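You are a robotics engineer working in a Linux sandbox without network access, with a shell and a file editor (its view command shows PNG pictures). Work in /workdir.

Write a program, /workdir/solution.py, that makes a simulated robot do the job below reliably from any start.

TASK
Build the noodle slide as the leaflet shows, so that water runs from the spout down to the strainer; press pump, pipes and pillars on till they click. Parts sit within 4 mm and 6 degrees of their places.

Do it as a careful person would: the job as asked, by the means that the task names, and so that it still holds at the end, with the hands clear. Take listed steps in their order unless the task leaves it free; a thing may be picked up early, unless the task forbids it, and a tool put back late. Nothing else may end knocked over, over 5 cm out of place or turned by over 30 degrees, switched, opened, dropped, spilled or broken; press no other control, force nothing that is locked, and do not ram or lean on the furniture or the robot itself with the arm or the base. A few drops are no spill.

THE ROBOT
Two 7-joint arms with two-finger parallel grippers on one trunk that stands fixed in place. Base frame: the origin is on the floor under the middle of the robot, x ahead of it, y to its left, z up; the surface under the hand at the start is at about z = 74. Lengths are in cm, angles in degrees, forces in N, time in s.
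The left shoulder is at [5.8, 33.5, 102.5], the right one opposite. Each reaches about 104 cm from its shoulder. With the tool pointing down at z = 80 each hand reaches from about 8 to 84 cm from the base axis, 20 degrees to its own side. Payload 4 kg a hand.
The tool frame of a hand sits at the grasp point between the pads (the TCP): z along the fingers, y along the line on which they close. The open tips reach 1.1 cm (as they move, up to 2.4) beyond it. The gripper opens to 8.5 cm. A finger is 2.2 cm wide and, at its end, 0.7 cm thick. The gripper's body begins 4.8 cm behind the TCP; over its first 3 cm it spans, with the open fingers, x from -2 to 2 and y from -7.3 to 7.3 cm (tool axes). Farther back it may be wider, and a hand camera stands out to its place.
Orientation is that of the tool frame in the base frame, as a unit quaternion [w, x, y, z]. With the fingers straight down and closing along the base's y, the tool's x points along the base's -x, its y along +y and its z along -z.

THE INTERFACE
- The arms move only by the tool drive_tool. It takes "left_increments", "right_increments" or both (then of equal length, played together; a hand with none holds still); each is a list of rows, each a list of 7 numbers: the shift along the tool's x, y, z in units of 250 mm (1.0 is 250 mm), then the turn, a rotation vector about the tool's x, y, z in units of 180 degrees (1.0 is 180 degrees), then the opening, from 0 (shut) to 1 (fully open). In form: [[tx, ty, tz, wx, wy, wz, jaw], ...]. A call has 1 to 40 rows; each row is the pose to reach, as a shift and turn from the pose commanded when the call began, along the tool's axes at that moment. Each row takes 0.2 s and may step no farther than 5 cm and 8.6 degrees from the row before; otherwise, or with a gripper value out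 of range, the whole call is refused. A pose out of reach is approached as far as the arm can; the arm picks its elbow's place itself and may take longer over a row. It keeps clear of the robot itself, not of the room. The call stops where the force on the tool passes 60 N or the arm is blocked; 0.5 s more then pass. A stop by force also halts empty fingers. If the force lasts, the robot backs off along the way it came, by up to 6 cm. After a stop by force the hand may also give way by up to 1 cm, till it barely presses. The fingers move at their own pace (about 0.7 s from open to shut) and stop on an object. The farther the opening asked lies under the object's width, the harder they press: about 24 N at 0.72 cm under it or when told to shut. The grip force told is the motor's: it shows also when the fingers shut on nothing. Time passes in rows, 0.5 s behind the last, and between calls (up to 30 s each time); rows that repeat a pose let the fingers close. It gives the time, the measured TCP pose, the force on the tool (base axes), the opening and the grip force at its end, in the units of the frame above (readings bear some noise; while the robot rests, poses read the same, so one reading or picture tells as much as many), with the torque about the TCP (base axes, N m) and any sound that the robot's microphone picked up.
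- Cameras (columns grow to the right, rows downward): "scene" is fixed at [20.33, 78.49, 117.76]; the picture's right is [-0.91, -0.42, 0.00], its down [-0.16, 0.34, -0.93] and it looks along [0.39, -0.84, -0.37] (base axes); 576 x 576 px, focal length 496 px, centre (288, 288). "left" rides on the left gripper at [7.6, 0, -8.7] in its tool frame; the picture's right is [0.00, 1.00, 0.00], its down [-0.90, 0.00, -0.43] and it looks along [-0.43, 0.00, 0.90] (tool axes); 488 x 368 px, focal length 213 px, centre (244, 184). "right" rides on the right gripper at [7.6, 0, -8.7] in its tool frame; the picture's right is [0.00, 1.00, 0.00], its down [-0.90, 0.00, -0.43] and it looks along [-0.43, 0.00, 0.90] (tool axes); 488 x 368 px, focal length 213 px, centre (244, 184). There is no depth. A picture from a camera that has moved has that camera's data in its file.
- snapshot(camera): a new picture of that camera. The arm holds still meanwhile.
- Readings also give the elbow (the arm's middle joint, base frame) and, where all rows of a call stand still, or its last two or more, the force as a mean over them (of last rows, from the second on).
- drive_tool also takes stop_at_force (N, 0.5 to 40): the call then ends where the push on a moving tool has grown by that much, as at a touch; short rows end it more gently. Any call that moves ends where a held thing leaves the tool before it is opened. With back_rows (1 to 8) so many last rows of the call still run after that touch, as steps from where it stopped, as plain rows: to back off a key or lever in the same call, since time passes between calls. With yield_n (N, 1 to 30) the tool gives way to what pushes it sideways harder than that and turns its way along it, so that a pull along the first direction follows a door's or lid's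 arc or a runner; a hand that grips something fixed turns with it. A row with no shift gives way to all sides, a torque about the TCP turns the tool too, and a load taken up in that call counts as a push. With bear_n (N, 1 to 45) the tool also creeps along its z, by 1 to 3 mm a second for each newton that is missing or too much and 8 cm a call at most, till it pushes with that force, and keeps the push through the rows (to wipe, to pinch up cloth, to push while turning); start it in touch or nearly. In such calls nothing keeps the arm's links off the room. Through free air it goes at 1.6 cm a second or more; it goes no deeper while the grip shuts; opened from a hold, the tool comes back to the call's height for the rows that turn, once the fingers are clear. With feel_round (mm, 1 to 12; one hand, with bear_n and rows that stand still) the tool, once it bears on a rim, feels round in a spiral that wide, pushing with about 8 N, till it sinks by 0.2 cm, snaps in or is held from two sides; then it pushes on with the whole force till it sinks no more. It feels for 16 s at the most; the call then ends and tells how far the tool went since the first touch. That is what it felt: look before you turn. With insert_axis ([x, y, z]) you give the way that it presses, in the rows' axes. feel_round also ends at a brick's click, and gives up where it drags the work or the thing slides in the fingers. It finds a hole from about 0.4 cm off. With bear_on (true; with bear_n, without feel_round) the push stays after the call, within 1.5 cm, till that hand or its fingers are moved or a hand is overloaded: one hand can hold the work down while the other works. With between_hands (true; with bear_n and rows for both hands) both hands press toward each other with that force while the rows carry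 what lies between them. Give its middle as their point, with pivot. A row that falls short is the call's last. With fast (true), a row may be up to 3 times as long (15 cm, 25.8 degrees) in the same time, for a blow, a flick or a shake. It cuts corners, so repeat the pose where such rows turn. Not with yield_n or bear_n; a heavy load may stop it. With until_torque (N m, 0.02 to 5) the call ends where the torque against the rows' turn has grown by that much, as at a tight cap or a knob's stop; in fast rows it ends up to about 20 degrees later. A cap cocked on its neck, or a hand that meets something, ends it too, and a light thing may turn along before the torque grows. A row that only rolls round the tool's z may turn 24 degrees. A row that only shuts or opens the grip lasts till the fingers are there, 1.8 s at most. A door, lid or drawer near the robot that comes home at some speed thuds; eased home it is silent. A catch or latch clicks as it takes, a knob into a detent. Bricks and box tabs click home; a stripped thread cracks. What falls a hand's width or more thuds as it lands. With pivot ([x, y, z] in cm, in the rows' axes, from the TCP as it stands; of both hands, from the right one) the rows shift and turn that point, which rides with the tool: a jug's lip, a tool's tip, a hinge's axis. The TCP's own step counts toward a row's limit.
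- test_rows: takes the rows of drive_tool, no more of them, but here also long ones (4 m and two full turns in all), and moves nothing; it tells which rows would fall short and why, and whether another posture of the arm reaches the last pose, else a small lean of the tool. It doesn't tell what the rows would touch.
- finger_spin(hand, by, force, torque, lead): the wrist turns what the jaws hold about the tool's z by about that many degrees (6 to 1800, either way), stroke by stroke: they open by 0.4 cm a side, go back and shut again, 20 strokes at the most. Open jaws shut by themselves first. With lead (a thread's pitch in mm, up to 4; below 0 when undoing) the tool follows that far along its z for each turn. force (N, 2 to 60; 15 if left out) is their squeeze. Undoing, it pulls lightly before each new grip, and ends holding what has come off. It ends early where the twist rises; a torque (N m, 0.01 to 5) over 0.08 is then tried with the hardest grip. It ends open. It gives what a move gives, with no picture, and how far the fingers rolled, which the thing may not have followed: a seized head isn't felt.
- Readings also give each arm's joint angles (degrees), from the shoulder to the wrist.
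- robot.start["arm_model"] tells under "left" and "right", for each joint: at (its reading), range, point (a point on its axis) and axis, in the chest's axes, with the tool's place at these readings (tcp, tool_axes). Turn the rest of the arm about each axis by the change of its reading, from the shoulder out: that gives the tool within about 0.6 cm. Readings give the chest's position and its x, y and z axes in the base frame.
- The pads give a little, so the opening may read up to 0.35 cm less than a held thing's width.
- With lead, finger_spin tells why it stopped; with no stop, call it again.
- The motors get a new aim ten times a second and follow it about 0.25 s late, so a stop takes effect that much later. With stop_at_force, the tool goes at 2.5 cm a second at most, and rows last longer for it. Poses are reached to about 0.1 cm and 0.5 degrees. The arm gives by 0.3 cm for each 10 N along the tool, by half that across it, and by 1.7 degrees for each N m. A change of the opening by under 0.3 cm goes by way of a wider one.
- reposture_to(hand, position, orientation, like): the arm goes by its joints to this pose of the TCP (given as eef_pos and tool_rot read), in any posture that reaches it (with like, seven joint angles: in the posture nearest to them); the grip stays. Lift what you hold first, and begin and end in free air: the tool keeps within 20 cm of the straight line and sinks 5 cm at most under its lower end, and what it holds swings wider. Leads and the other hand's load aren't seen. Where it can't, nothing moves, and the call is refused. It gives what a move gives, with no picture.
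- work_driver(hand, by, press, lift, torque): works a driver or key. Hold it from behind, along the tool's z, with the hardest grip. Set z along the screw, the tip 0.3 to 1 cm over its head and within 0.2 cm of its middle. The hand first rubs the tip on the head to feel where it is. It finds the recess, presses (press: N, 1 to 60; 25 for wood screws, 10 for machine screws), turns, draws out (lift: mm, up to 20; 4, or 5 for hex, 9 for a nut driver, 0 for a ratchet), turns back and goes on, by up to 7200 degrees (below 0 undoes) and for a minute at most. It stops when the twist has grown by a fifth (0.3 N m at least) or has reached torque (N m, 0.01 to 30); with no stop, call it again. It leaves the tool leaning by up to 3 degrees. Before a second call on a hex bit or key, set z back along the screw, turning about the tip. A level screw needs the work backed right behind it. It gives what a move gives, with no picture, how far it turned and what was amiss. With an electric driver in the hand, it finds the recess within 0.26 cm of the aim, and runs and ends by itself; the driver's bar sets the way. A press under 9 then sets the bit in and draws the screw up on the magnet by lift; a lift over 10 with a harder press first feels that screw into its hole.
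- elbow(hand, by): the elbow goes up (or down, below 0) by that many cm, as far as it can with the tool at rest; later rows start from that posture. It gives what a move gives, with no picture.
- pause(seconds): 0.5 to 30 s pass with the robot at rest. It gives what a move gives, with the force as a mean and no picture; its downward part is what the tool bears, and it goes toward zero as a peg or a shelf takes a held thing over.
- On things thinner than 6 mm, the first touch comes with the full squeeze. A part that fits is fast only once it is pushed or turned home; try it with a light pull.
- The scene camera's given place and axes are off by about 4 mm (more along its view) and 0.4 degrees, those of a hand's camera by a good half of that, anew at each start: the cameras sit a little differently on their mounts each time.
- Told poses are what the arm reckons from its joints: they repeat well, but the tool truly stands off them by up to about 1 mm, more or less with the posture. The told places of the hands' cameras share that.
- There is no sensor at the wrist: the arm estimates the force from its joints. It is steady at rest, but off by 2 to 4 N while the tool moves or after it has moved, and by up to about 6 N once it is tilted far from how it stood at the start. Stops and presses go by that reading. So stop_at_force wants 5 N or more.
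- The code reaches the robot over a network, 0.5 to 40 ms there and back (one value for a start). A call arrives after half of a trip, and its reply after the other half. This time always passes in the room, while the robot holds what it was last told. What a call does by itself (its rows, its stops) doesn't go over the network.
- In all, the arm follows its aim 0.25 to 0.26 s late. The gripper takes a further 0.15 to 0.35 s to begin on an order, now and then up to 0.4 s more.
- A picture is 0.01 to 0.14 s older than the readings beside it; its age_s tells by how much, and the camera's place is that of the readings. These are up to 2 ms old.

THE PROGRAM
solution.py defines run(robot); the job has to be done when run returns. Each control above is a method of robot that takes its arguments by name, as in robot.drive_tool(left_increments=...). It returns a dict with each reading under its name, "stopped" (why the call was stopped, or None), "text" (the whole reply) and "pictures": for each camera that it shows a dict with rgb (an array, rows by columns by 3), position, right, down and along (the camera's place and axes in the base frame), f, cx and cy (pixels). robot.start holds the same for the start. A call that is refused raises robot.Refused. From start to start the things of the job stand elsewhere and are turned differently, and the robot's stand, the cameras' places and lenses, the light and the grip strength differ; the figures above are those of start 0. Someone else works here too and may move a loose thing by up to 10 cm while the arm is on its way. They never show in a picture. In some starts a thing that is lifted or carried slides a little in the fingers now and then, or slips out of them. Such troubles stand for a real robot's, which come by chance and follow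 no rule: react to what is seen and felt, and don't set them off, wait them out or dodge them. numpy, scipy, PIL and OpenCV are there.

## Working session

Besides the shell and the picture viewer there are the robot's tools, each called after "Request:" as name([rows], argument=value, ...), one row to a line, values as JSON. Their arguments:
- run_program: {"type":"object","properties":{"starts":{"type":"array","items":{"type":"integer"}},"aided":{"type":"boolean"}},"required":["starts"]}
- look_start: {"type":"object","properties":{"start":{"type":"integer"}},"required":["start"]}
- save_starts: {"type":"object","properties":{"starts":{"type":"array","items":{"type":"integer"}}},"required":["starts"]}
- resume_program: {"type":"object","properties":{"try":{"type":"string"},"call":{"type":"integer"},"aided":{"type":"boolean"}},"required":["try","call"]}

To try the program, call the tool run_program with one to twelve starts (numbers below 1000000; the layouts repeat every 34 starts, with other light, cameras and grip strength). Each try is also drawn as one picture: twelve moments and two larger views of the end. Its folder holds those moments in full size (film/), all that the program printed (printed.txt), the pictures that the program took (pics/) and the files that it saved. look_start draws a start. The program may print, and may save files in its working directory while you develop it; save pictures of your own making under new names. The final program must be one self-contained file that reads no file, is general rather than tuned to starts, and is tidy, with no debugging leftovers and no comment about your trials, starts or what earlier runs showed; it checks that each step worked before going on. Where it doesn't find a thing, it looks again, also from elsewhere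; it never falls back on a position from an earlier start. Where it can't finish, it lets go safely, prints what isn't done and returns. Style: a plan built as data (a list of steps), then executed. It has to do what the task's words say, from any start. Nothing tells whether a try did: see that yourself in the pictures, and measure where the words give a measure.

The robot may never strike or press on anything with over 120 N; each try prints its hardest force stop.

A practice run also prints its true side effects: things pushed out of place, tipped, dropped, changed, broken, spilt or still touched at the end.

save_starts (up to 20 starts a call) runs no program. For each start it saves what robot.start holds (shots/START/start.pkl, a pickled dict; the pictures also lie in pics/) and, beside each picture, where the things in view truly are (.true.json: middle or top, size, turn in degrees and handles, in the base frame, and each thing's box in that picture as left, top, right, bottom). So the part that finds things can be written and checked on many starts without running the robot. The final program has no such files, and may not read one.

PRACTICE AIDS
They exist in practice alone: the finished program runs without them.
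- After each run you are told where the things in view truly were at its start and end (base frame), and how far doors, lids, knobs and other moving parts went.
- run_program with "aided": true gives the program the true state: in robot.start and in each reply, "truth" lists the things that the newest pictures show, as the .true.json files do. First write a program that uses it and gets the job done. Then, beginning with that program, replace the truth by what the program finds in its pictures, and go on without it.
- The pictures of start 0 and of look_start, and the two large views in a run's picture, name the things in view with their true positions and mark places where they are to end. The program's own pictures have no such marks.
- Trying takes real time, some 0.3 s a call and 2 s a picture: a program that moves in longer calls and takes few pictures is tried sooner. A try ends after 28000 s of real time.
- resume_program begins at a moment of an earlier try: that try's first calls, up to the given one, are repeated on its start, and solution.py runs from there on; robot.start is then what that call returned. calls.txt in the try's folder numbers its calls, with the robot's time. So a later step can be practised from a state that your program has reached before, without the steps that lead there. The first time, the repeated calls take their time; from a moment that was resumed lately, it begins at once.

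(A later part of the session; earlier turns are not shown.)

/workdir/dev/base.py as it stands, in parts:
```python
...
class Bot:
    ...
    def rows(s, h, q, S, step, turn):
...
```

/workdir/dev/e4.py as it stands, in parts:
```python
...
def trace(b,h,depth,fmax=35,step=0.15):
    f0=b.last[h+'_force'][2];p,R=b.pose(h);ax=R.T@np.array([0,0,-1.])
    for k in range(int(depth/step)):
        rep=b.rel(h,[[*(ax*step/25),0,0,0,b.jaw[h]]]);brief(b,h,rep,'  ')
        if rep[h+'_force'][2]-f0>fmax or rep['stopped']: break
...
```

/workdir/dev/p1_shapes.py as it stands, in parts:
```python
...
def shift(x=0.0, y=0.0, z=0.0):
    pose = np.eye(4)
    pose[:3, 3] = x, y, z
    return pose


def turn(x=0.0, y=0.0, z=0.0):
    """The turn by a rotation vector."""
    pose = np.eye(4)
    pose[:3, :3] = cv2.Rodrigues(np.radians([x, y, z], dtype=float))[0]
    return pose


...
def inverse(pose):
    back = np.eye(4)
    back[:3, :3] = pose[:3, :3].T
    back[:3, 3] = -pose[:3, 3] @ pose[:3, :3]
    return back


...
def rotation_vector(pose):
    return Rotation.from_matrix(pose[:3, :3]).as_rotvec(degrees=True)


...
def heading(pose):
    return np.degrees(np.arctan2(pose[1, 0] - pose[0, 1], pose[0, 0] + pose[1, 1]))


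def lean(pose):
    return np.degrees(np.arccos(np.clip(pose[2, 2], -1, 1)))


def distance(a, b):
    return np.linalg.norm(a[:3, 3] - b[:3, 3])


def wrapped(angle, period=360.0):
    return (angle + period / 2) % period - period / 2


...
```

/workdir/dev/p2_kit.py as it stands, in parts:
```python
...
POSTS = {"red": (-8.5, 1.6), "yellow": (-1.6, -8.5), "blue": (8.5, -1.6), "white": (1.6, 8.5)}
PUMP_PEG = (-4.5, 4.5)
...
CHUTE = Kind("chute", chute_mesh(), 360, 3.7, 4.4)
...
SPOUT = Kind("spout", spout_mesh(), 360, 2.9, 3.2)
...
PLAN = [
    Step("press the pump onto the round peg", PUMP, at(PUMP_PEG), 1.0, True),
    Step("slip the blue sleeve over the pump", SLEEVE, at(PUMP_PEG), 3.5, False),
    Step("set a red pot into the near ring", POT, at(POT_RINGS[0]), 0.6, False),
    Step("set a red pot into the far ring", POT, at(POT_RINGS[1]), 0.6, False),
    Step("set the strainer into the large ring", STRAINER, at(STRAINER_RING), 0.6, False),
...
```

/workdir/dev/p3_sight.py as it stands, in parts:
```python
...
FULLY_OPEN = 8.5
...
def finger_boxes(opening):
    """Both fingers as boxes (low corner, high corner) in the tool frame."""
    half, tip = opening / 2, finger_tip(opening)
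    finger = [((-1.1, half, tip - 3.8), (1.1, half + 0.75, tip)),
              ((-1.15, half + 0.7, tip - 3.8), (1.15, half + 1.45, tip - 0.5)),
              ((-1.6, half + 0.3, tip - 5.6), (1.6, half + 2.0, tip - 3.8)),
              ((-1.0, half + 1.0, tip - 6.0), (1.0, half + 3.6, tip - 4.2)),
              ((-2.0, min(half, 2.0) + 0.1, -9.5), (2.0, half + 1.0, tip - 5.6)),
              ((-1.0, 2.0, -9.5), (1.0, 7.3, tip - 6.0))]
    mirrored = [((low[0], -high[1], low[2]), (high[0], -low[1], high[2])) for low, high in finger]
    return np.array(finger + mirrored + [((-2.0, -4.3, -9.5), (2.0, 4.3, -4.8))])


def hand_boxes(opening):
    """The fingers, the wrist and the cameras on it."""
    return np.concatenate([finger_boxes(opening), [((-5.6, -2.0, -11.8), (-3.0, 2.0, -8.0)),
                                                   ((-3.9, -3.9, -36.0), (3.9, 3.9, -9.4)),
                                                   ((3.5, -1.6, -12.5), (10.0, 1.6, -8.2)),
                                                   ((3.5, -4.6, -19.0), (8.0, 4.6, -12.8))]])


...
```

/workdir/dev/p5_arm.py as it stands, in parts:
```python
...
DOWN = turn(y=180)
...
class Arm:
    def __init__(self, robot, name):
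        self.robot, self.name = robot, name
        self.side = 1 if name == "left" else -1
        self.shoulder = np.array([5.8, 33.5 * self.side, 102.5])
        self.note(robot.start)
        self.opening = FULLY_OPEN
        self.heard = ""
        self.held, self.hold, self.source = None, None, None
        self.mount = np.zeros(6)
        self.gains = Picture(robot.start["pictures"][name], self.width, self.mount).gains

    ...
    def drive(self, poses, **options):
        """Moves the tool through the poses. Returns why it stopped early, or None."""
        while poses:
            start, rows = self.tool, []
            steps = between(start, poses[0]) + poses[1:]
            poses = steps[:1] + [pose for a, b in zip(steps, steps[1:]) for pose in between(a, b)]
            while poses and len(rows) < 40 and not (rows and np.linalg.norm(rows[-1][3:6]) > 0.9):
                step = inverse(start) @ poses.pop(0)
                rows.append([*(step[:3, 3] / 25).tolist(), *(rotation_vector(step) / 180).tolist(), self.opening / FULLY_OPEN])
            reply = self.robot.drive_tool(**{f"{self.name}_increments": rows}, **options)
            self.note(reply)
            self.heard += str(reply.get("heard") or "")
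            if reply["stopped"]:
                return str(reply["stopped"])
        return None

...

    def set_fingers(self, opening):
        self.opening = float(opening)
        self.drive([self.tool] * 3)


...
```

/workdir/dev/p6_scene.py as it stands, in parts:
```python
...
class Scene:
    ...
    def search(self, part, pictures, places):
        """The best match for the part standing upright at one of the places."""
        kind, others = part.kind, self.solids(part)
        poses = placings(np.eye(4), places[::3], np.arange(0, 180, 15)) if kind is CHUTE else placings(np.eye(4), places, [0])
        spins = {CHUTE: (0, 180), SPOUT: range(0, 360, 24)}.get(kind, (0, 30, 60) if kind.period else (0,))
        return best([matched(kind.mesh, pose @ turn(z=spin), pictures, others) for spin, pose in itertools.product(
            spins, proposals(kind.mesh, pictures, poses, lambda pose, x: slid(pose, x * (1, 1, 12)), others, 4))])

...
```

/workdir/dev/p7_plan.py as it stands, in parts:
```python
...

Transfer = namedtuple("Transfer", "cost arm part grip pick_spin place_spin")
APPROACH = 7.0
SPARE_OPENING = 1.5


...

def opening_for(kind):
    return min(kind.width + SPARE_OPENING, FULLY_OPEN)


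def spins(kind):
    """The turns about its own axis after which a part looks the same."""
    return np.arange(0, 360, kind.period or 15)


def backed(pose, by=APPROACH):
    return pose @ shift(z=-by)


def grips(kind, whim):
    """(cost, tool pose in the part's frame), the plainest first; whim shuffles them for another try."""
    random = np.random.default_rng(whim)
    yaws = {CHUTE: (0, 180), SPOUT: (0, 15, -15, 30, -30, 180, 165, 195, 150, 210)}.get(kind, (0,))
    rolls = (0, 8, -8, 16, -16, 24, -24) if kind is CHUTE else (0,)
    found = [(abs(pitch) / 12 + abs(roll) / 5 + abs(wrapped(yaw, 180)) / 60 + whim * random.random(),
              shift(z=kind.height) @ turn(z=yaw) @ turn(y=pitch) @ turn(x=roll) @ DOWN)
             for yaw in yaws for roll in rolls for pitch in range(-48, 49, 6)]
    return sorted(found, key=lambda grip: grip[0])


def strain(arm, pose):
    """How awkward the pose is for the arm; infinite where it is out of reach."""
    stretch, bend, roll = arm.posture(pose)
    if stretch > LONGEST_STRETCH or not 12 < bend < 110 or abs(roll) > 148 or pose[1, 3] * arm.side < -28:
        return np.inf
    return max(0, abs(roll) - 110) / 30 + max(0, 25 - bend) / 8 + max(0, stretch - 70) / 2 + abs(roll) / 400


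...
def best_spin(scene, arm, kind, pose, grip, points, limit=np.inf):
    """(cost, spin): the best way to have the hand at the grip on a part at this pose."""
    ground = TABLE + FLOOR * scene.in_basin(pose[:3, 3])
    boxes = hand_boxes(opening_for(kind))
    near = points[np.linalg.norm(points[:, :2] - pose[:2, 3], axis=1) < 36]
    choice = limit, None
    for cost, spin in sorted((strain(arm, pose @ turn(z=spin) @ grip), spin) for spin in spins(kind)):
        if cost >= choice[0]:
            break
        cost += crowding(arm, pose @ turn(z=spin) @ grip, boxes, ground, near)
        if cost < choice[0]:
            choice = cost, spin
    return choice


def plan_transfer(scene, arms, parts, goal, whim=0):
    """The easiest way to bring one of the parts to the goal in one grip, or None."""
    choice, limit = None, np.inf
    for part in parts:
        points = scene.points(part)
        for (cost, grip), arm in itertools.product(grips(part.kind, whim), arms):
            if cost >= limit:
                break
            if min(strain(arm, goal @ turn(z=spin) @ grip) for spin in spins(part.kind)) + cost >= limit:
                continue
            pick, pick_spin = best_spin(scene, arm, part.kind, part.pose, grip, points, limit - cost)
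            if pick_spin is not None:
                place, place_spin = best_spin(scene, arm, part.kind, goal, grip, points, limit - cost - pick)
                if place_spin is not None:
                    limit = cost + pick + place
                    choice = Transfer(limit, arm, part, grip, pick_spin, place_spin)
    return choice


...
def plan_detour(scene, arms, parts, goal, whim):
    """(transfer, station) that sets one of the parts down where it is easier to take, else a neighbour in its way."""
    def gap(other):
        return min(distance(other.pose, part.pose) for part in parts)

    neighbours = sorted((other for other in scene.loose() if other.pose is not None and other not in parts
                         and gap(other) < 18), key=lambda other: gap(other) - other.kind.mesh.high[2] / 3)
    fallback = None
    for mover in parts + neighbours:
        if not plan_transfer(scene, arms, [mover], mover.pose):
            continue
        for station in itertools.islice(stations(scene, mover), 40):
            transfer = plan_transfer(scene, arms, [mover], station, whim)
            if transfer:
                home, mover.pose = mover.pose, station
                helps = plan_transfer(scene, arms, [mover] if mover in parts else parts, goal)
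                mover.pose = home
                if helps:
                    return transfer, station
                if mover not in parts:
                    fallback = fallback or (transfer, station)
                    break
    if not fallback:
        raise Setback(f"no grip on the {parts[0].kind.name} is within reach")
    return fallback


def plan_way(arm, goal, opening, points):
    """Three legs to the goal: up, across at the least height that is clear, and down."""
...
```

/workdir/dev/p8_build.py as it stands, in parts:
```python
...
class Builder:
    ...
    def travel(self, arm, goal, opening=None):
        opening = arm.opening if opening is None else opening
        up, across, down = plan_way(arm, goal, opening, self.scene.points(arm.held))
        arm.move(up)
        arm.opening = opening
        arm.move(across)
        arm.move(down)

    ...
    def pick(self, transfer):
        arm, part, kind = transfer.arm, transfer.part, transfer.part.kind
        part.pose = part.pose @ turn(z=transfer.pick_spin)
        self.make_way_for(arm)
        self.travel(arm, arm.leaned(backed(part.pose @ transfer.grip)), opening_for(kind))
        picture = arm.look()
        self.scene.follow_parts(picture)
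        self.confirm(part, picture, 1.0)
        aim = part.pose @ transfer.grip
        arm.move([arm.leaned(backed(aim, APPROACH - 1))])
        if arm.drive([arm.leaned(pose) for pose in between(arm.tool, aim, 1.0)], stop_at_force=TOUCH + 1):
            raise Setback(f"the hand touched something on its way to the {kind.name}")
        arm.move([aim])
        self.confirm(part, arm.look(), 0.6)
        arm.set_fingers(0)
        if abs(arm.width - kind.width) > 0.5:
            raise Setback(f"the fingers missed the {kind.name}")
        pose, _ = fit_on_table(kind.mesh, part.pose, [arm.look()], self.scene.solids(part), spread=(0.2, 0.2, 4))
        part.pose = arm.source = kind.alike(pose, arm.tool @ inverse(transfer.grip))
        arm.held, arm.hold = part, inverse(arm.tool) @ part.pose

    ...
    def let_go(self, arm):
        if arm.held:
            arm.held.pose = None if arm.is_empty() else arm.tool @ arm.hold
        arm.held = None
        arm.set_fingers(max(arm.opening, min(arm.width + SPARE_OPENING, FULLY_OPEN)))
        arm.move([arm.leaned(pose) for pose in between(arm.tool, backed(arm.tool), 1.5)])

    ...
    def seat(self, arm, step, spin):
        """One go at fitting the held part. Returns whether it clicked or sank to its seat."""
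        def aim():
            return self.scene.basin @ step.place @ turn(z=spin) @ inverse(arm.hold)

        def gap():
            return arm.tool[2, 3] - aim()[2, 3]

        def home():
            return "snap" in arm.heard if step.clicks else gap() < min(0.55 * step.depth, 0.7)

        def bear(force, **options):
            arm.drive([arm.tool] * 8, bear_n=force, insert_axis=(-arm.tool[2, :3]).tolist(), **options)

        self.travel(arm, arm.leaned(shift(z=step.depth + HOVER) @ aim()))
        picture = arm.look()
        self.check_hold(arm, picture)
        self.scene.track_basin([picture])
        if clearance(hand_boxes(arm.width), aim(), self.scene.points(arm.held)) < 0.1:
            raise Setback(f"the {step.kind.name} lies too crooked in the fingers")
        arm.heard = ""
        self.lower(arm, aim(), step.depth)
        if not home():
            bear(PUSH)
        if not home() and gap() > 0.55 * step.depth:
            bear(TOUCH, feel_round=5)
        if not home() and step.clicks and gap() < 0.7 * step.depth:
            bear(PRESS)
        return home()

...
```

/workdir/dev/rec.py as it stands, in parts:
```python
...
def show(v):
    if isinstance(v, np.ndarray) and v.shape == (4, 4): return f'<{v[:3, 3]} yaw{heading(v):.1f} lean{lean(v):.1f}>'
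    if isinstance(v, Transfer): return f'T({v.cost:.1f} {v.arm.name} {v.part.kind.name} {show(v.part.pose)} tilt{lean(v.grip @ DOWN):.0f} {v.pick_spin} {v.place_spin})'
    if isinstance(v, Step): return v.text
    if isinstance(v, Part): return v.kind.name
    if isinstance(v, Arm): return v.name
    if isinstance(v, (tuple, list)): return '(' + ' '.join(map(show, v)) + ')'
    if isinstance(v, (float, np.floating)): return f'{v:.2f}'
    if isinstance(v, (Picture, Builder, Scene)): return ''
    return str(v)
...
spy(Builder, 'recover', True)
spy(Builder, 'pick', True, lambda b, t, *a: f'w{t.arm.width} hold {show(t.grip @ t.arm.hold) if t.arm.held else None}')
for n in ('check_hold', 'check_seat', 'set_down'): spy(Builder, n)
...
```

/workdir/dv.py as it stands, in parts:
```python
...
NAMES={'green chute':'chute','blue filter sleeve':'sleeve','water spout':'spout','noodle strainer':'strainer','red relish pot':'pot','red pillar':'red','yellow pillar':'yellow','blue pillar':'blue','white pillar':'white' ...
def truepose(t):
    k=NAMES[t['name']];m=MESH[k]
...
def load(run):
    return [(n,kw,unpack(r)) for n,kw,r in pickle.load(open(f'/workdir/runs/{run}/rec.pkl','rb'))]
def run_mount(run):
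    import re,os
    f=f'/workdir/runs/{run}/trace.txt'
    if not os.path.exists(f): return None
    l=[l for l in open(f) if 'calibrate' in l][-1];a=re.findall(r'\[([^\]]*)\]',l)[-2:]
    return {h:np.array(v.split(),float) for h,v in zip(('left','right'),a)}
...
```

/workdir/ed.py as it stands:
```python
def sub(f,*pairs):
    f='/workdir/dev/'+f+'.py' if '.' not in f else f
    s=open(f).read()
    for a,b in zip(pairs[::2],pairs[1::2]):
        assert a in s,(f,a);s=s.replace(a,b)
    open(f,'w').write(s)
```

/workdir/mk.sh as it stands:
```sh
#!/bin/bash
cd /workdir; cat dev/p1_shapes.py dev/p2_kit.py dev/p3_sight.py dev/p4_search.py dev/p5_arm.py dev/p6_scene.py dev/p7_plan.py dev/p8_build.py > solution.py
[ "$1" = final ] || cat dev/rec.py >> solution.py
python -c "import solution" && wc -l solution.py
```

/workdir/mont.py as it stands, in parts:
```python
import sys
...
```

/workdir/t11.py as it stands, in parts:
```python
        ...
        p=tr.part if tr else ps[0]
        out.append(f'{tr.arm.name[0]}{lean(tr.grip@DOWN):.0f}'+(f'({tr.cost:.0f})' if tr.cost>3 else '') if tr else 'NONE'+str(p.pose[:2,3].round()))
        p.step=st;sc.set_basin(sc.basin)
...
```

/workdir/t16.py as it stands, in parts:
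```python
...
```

```bash
cd /workdir && python - <<'EOF'
from ed import *
sub('p3_sight','''              ((-1.15, half + 0.7, tip - 3.8), (1.15, half + 1.45, tip - 0.5)),''','''              ((-1.15, half + 0.7, tip - 3.8), (1.15, half + 1.3, tip - 0.6)),''','(1.0, half + 3.6, tip - 4.2)','(1.0, half + 3.4, tip - 4.2)')
s=open('dev/p7_plan.py').read()
a=s.index('def opening_for');b=s.index('def spins');s=s[:a]+s[b:]
a=s.index('def grips');b=s.index('def strain')
s=s[:a]+'''def grips(kind, whim):
    """The ways to hold a part, the plainest first; whim shuffles them for another try."""
    random = np.random.default_rng(whim)
    yaws = {CHUTE: (0, 180), SPOUT: (0, 15, -15, 30, -30, 180, 165, 195, 150, 210)}.get(kind, (0,))
    ways = [(0, 0, 0)] + [(0, 0, back) for back in (1.2, 2.2)]
    if kind is CHUTE:
        ways += [(roll, 0, 0) for roll in (8, -8, 16, -16)] + [(0, along, 0) for along in (2, -2, 4, -4, 6.5, -6.5)]
    found = []
    for yaw, pitch, (roll, along, back), spare in itertools.product(yaws, range(-48, 49, 6), ways, (1.5, 0.7)):
        if not back or abs(pitch) >= 36:
            cost = abs(pitch) / 12 + abs(wrapped(yaw, 180)) / 60 + abs(roll) / 4 + abs(along) + back + 2 * (1.5 - spare)
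            pose = shift(along, 0, kind.height - 0.07 * along) @ turn(z=yaw) @ turn(y=pitch) @ turn(x=roll) @ DOWN
            found.append(Grip(cost + whim * random.random(), backed(pose, back), min(kind.width + spare, FULLY_OPEN),
                              abs(along) <= 2 and not back))
    return sorted(found, key=lambda grip: grip.cost)


'''+s[b:]
open('dev/p7_plan.py','w').write(s)
sub('p7_plan','''Transfer = namedtuple''','''Grip = namedtuple("Grip", "cost pose opening firm")  # pose: of the tool, in the part's frame; firm: fit for pressing
Transfer = namedtuple''','SPARE_OPENING = 1.5\n','',
'hand_boxes(opening_for(kind))','hand_boxes(grip.opening)','pose @ turn(z=spin) @ grip), spin)','pose @ turn(z=spin) @ grip.pose), spin)','pose @ turn(z=spin) @ grip, boxes','pose @ turn(z=spin) @ grip.pose, boxes',
'goal, whim=0):','goal, whim=0, firm=True):',
'''        for (cost, grip), arm in itertools.product(grips(part.kind, whim), arms):
            if cost >= limit:
                break
            if min(strain(arm, goal @ turn(z=spin) @ grip) for spin in spins(part.kind)) + cost >= limit:
                continue
            pick, pick_spin = best_spin(scene, arm, part.kind, part.pose, grip, points, limit - cost)
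            if pick_spin is not None:
                place, place_spin = best_spin(scene, arm, part.kind, goal, grip, points, limit - cost - pick)
                if place_spin is not None:
                    limit = cost + pick + place
''','''        for grip, arm in itertools.product(grips(part.kind, whim), arms):
            room = limit - grip.cost
            if room <= 0:
                break
            if (firm and not grip.firm) or min(strain(arm, goal @ turn(z=spin) @ grip.pose) for spin in spins(part.kind)) >= room:
                continue
            pick, pick_spin = best_spin(scene, arm, part.kind, part.pose, grip, points, room)
            if pick_spin is not None:
                place, place_spin = best_spin(scene, arm, part.kind, goal, grip, points, room - pick)
                if place_spin is not None:
                    limit = grip.cost + pick + place
''','[mover], mover.pose):','[mover], mover.pose, firm=False):','[mover], station, whim)','[mover], station, whim, firm=False)')
sub('p8_build','''        arm, part, kind = transfer.arm, transfer.part, transfer.part.kind
''','''        arm, part, kind, grip = transfer.arm, transfer.part, transfer.part.kind, transfer.grip
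''','backed(part.pose @ transfer.grip)), opening_for(kind))','backed(part.pose @ grip.pose)), grip.opening)','aim = part.pose @ transfer.grip','aim = part.pose @ grip.pose','inverse(transfer.grip))','inverse(grip.pose))',
'arm.held, arm.hold = part, inverse(arm.tool) @ part.pose','arm.held, arm.hold = part, inverse(arm.tool) @ part.pose',
'        arm.set_fingers(0)\n','        arm.shut()\n',
'arm.set_fingers(max(arm.opening, min(arm.width + SPARE_OPENING, FULLY_OPEN)))','arm.open()',
'''        opening = arm.opening if opening is None else opening
        up, across, down = plan_way(arm, goal, opening, self''','''        opening = opening or arm.opening
        up, across, down = plan_way(arm, goal, opening, self''')
sub('p5_arm','''        self.opening = FULLY_OPEN
''','''        self.opening, self.closed = FULLY_OPEN, False
''','''                rows.append([*(step[:3, 3] / 25).tolist(), *(rotation_vector(step) / 180).tolist(), self.opening / FULLY_OPEN])''',
'''                rows.append([*(step[:3, 3] / 25).tolist(), *(rotation_vector(step) / 180).tolist(),
                             0.0 if self.closed else float(self.opening / FULLY_OPEN)])''','''    def set_fingers(self, opening):
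        self.opening = float(opening)
        self.drive([self.tool] * 3)
''','''    def shut(self):
        self.closed = True
        self.drive([self.tool] * 3)

    def open(self):
        """Back to the opening that the fingers had before they shut."""
        self.closed = False
        self.drive([self.tool] * 3)
''')
sub('rec','lean(v.grip @ DOWN):.0f}','lean(v.grip.pose @ DOWN):.0f} o{v.grip.opening:.1f} {v.grip.pose[:3, 3]}','t.grip @ t.arm.hold','t.grip.pose @ t.arm.hold')
sub('t11.py','tr.grip@DOWN','tr.grip.pose@DOWN')
EOF
./mk.sh; python t11.py 3 9 11 14 15 13 17 19
```

```text
1372 solution.py
3 [25. -4.] r6 l0 r0 r0 l0(5) r0 [red pillar [ 68. -24.]->[ 46. -24.] 0] r6 r0 r0 r0 l0 l0 l0 l0 r0 r0 8
9 [24.  2.] r6 r0 r0 r0 l0(5) r0 [white pillar [ 80. -17.]->[ 40. -19.] 6] l0 r6 r0 r6 l0 l0 l0 l12 r0 l0 8
11 [25. -4.] r6 l0 r0 r6 r6(5) r0 l0 r0 l6 l0 l0 l0 l0(5) l0 r0 l24 8
14 [ 25. -10.] r6 l0 r0 r0 r24(5) r0 r0 r0 r0 r0 l0 r0 r6(5) l0 r0 l0 8
15 [26.  7.] r0 r0 r0 r24 l6(4) r0 [white pillar [ 75. -25.]->[ 70. -24.] 0] l36(5) r18 r0 r0 l0 l17(7) l6(4) l0 r6(5) l0 10
13 [25. -3.] l0 l0 r0 l0 r6(5) r0 r0 r0 r0 l0 l0 l0 l0 l0 r0 l18 5
17 [26. -1.] r0 l0 r0 r0 l6(4) r0 r0 r6 r12 r0 l0 l0 l0 l6 r0 r0 7
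19 [22. -6.] l0 l0 r0 r6 r6(5) r0 l0 r6 r0 r0 l0 l0 l0 l0 r0(4) r0 9
```

Request:
run_program(starts=[15], aided=true)

```text
start 15: the program ran to its end; ended at 568 s after 369 calls; force stops 0; side effects: none; picture: runs/015_start15/film.png
truly, at the start (base frame, cm): green chute middle [56.0, 35.4, 76.4], turned -86.0 degrees; green chute middle [63.2, 34.3, 76.4], turned 89.0 degrees; green chute middle [73.1, 28.1, 76.4], turned -80.0 degrees; green chute middle [86.1, 36.9, 76.4], turned 67.0 degrees; blue filter sleeve middle [64.6, -23.5, 75.4], turned 136.0 degrees; water spout middle [48.6, 31.5, 75.6], turned 84.0 degrees; noodle strainer middle [47.1, -10.1, 76.0], turned 4.0 degrees; red relish pot middle [68.1, -45.9, 76.0], turned 161.0 degrees; red relish pot middle [86.6, -40.0, 76.0], turned -32.0 degrees; red pillar middle [56.2, -24.0, 82.4], turned 155.0 degrees; yellow pillar middle [50.1, -22.0, 80.4], turned -157.0 degrees; blue pillar middle [68.6, -38.2, 78.4], turned -105.0 degrees; white pillar middle [75.4, -24.9, 76.4], turned -17.0 degrees; little white pump middle [55.9, -33.1, 76.4], turned 94.0 degrees; long green pipe middle [65.9, -31.5, 79.9], turned -69.0 degrees; short brown pipe middle [77.3, -35.1, 78.3], turned 72.0 degrees
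truly, at the end (base frame, cm): green chute middle [64.8, -6.5, 88.4], turned 0.0 degrees; green chute middle [58.0, 3.7, 92.4], turned -90.0 degrees; green chute middle [68.2, 10.5, 80.4], turned -180.0 degrees; green chute middle [75.0, 0.3, 84.4], turned 90.0 degrees; blue filter sleeve middle [62.0, 6.5, 76.0], turned 74.0 degrees; water spout middle [60.3, 8.2, 97.2], turned 135.0 degrees; noodle strainer middle [57.3, 11.6, 76.6], turned -16.0 degrees; red relish pot middle [64.3, -0.6, 76.6], turned -103.0 degrees; red relish pot middle [69.9, 1.6, 76.6], turned -5.0 degrees; red pillar middle [58.0, 3.6, 83.0], turned 180.0 degrees; yellow pillar middle [64.8, -6.5, 81.0], turned -90.0 degrees; blue pillar middle [75.0, 0.4, 79.0], turned -90.0 degrees; white pillar middle [68.1, 10.5, 77.0], turned -90.0 degrees; little white pump middle [62.0, 6.5, 77.0], turned 108.0 degrees; long green pipe middle [62.0, 6.5, 83.9], turned -39.0 degrees; short brown pipe middle [62.0, 6.5, 92.7], turned 77.0 degrees
```

```bash
cd /workdir; python t16.py $(ls runs | tail -1) | cut -c1-250
```

```text
== 015_start15
[44] pump r0 hold ([-0.02 -0.01 -0.03 -0.06 -0.59 -0.01] 0.47) B True <[66.45 1.92] yaw-0.0 put True gap 0.05 9s B True <[66.48 1.94] yaw-0.1 seat ([-0.06 -0.01 0.17] 0.39 -0.00 0.28)
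[64] blue sleeve r0 hold ([-0.14 -0. 0. 0.01 0.36 0.04] 0.37) B True <[66.44 1.92] yaw-0.0 put True gap 0.10 8s B True <[66.44 1.95] yaw-0.1 seat ([-0.02 -0.03 0.02] 0.65 0.00 0.23)
[83] red pot r0 hold ([-0.01 -0.01 0.01 0.04 0.65 -0.01] 0.41) B True <[66.5 1.98] yaw0.0 put True gap 0.04 7s B True <[66.45 2.] yaw0.0 seat ([ 0.06 -0.06 -0.05] 0.19 -0.00 0.27)
[102] red pot r24 hold ([ 0.06 -0. -0. -0.02 -0.05 -0.08] 0.36) B True <[66.44 1.9] yaw0.1 BEAR put True gap -0.01 8s B True <[66.42 1.91] yaw0.1 seat ([ 0.01 -0. -0.04] 0.82 0.00 0.35)
[122] strainer l6 hold ([ 0. 0. -0.02 0.09 -0.09 -0.06] 0.37) B True <[66.53 1.97] yaw-0.0 put True gap -0.05 7s B True <[66.53 1.97] yaw-0.1 seat ([-0.04 -0. 0.2 ] 0.59 -0.00 0.38)
[142] green pipe r0 hold ([-0.04 0.01 0.01 0.03 -0.66 0.01] 0.50) B True <[66.52 1.98] yaw-0.0 put True gap 0.08 8s B True <[66.51 1.98] yaw-0.0 seat ([-0.05 0.01 0.09] 0.61 0.00 0.31)
[162] white pillar l42 hold ([ 0.11 0.01 -0.17 -0.01 -0.18 -0.11] 0.72) B True <[66.54 1.99] yaw-0.2 BEAR put True gap 0.14 12s B True <[66.55 2.01] yaw-0.1 seat ([0.06 0.05 0.19] 0.16 0.46 0.33)
[183] blue pillar r18 hold ([-0.01 -0. 0.01 -0.04 -0.04 -0.02] 0.53) B True <[66.45 1.91] yaw-0.1 put True gap 0.03 7s B True <[66.49 1.91] yaw-0.2 seat ([0.02 0.03 0.07] 1.64 -0.32 0.18)
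[203] yellow pillar r0 hold ([-0.01 0. 0.01 0.09 -0.07 0.02] 0.50) B True <[66.43 1.89] yaw-0.3 put True gap 0.06 7s B True <[66.47 1.9] yaw-0.3 seat ([-0.16 -0.06 0.19] 0.25 -0.15 0.36)
[222] red pillar r0 hold ([ 0.01 0. 0.01 -0.13 -0.12 -0.01] 0.54) B True <[66.48 1.93] yaw-0.2 put True gap 0.06 8s B True <[66.48 1.97] yaw-0.2 seat ([-0.1 0.01 0.06] 0.19 -0.07 0.29)
[241] chute l0 hold ([-0.05 0.02 -0.07 -0.01 0.51 0.06] 0.39) B True <[66.56 1.98] yaw-0.0 put True gap 0.02 8s B True <[66.51 2.02] yaw0.1 seat ([-0.09 0.08 0.21] 0.45 0.08 0.36)
[261] chute l17 hold ([-0. 0.07 -0.13 -0.01 -0.07 0.69] 0.43) B True <[66.49 1.97] yaw0.0 put True gap 0.06 8s B True <[66.52 1.96] yaw-0.1 seat ([-0.02 0.05 0.09] 0.32 0.09 0.34)
[280] chute l6 hold ([-0.01 0.01 -0.08 0.01 0.42 -0.07] 0.50) B True <[66.59 1.94] yaw-0.0 put True gap 0.02 9s B True <[66.56 1.97] yaw0.1 seat ([0.02 0.02 0.22] 0.67 -0.13 0.39)
[299] chute l0 hold ([-0.01 0.01 -0.06 0.01 0.49 -0.01] 0.48) B True <[66.52 1.96] yaw0.0 put True gap -0.00 10s B True <[66.58 1.96] yaw0.0 seat ([-0.03 -0.06 0.18] 1.18 -0.03 0.43)
[318] brown pipe r6 hold ([-0.02 -0. 0.01 0.06 -0.48 0.04] 0.35) B True <[66.47 1.96] yaw-0.0 put True gap 0.05 9s B True <[66.48 1.94] yaw-0.2 seat ([0. 0.03 0.04] 0.06 0.00 0.19)
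[337] spout l0 hold ([-0.01 0.01 0.01 0.01 0.05 -0.26] 0.52) B True <[66.5 1.98] yaw-0.3 put True gap -0.04 10s B True <[66.54 2.] yaw-0.2 seat ([-0.01 -0.01 -0.03] 0.36 -0.19 0.34)
```

```bash
cd /workdir && cat > chk.py <<'EOF'
# verdict from the truth in an aided run: every part against its place in the basin's frame (basin fitted to the four pillars)
from dv import *
import re
def verdict(run):
    L=pickle.load(open(f'runs/{run}/rec.pkl','rb'));T=[]
    for n,kw,r in L[::-1][:14]:
        for t in r.get('truth') or []:
            if t['name'] in NAMES and not any(u['name']==t['name'] and np.linalg.norm(np.subtract(u['centre'],t['centre']))<1.5 for u in T): T.append(t)
    P=[(truepose(t),t['tilt']) for t in T];pl={k:p for (k,p),_ in P if k in POSTS or k=='pump'};ref={**POSTS,'pump':PUMP_PEG}
    pl={k:p for k,p in pl.items() if abs(p[2,3]-74.6)<.15}
    if len(pl)<3: return 'too few fast parts'
    a=np.array([ref[k] for k in pl]);b=np.array([p[:2,3] for p in pl.values()]);a0,b0=a-a.mean(0),b-b.mean(0)
    B=turn(z=np.degrees(np.arctan2(np.sum(a0[:,0]*b0[:,1]-a0[:,1]*b0[:,0]),np.sum(a0*b0))));B[:3,3]=(*(b.mean(0)-B[:2,:2]@a.mean(0)),74)
    bad=[];wd=wy=0
    for st in PLAN:
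        c=[(distance(p,B@st.place),p,tl) for (k,p),tl in P if KIND[k] is st.kind]
        if not c: bad.append('unseen '+st.kind.name);continue
        d,p,tl=min(c,key=lambda v:v[0]);y=abs(wrapped(heading(p)-heading(B@st.place),st.kind.period)) if st.kind.period else 0
        if d>.35 or y>4.5 or tl>3: bad.append(f'{st.kind.name} d{d:.2f} y{y:.0f} t{tl}')
        else: wd,wy=max(wd,d),max(wy,y)
    return f'{"OK" if not bad else bad} worst {wd:.2f}cm {wy:.1f}deg basin yaw {heading(B):.1f}'
for pat in sys.argv[1:]:
  for d in sorted(glob.glob(f'runs/{pat}*')):
    run=d[5:];tr=open(d+'/trace.txt').read()
    jumps=[m for m in re.findall(r'\[(\d+)\]\s+check_hold -> \(\[([^\]]*)\] ([\d.]+)',tr) if (np.abs(np.array(m[1].split(),float))>(.2,.2,.22,2,2,2)).any() or float(m[2])<.28]
    q=[float(x) for x in re.findall(r'check_seat -> .* ([\d.]+)\)',tr)]
    print(run,verdict(run),'feels',tr.count('feel_round'),'minq',min(q,default=0))
    for m in jumps: print('     slide',m[0],np.array(m[1].split(),float),m[2])
    for l in tr.split('\n'):
        if re.search(r'!! (attempt|recover)|left the tool|thud|Error|plan_detour|seat -> False|passed its|blocked',l): print('    ',l[:170])
EOF
python chk.py 015
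```

```text
015_start15 OK worst 0.13cm 0.2deg basin yaw -0.2 feels 0 minq 0.18
```

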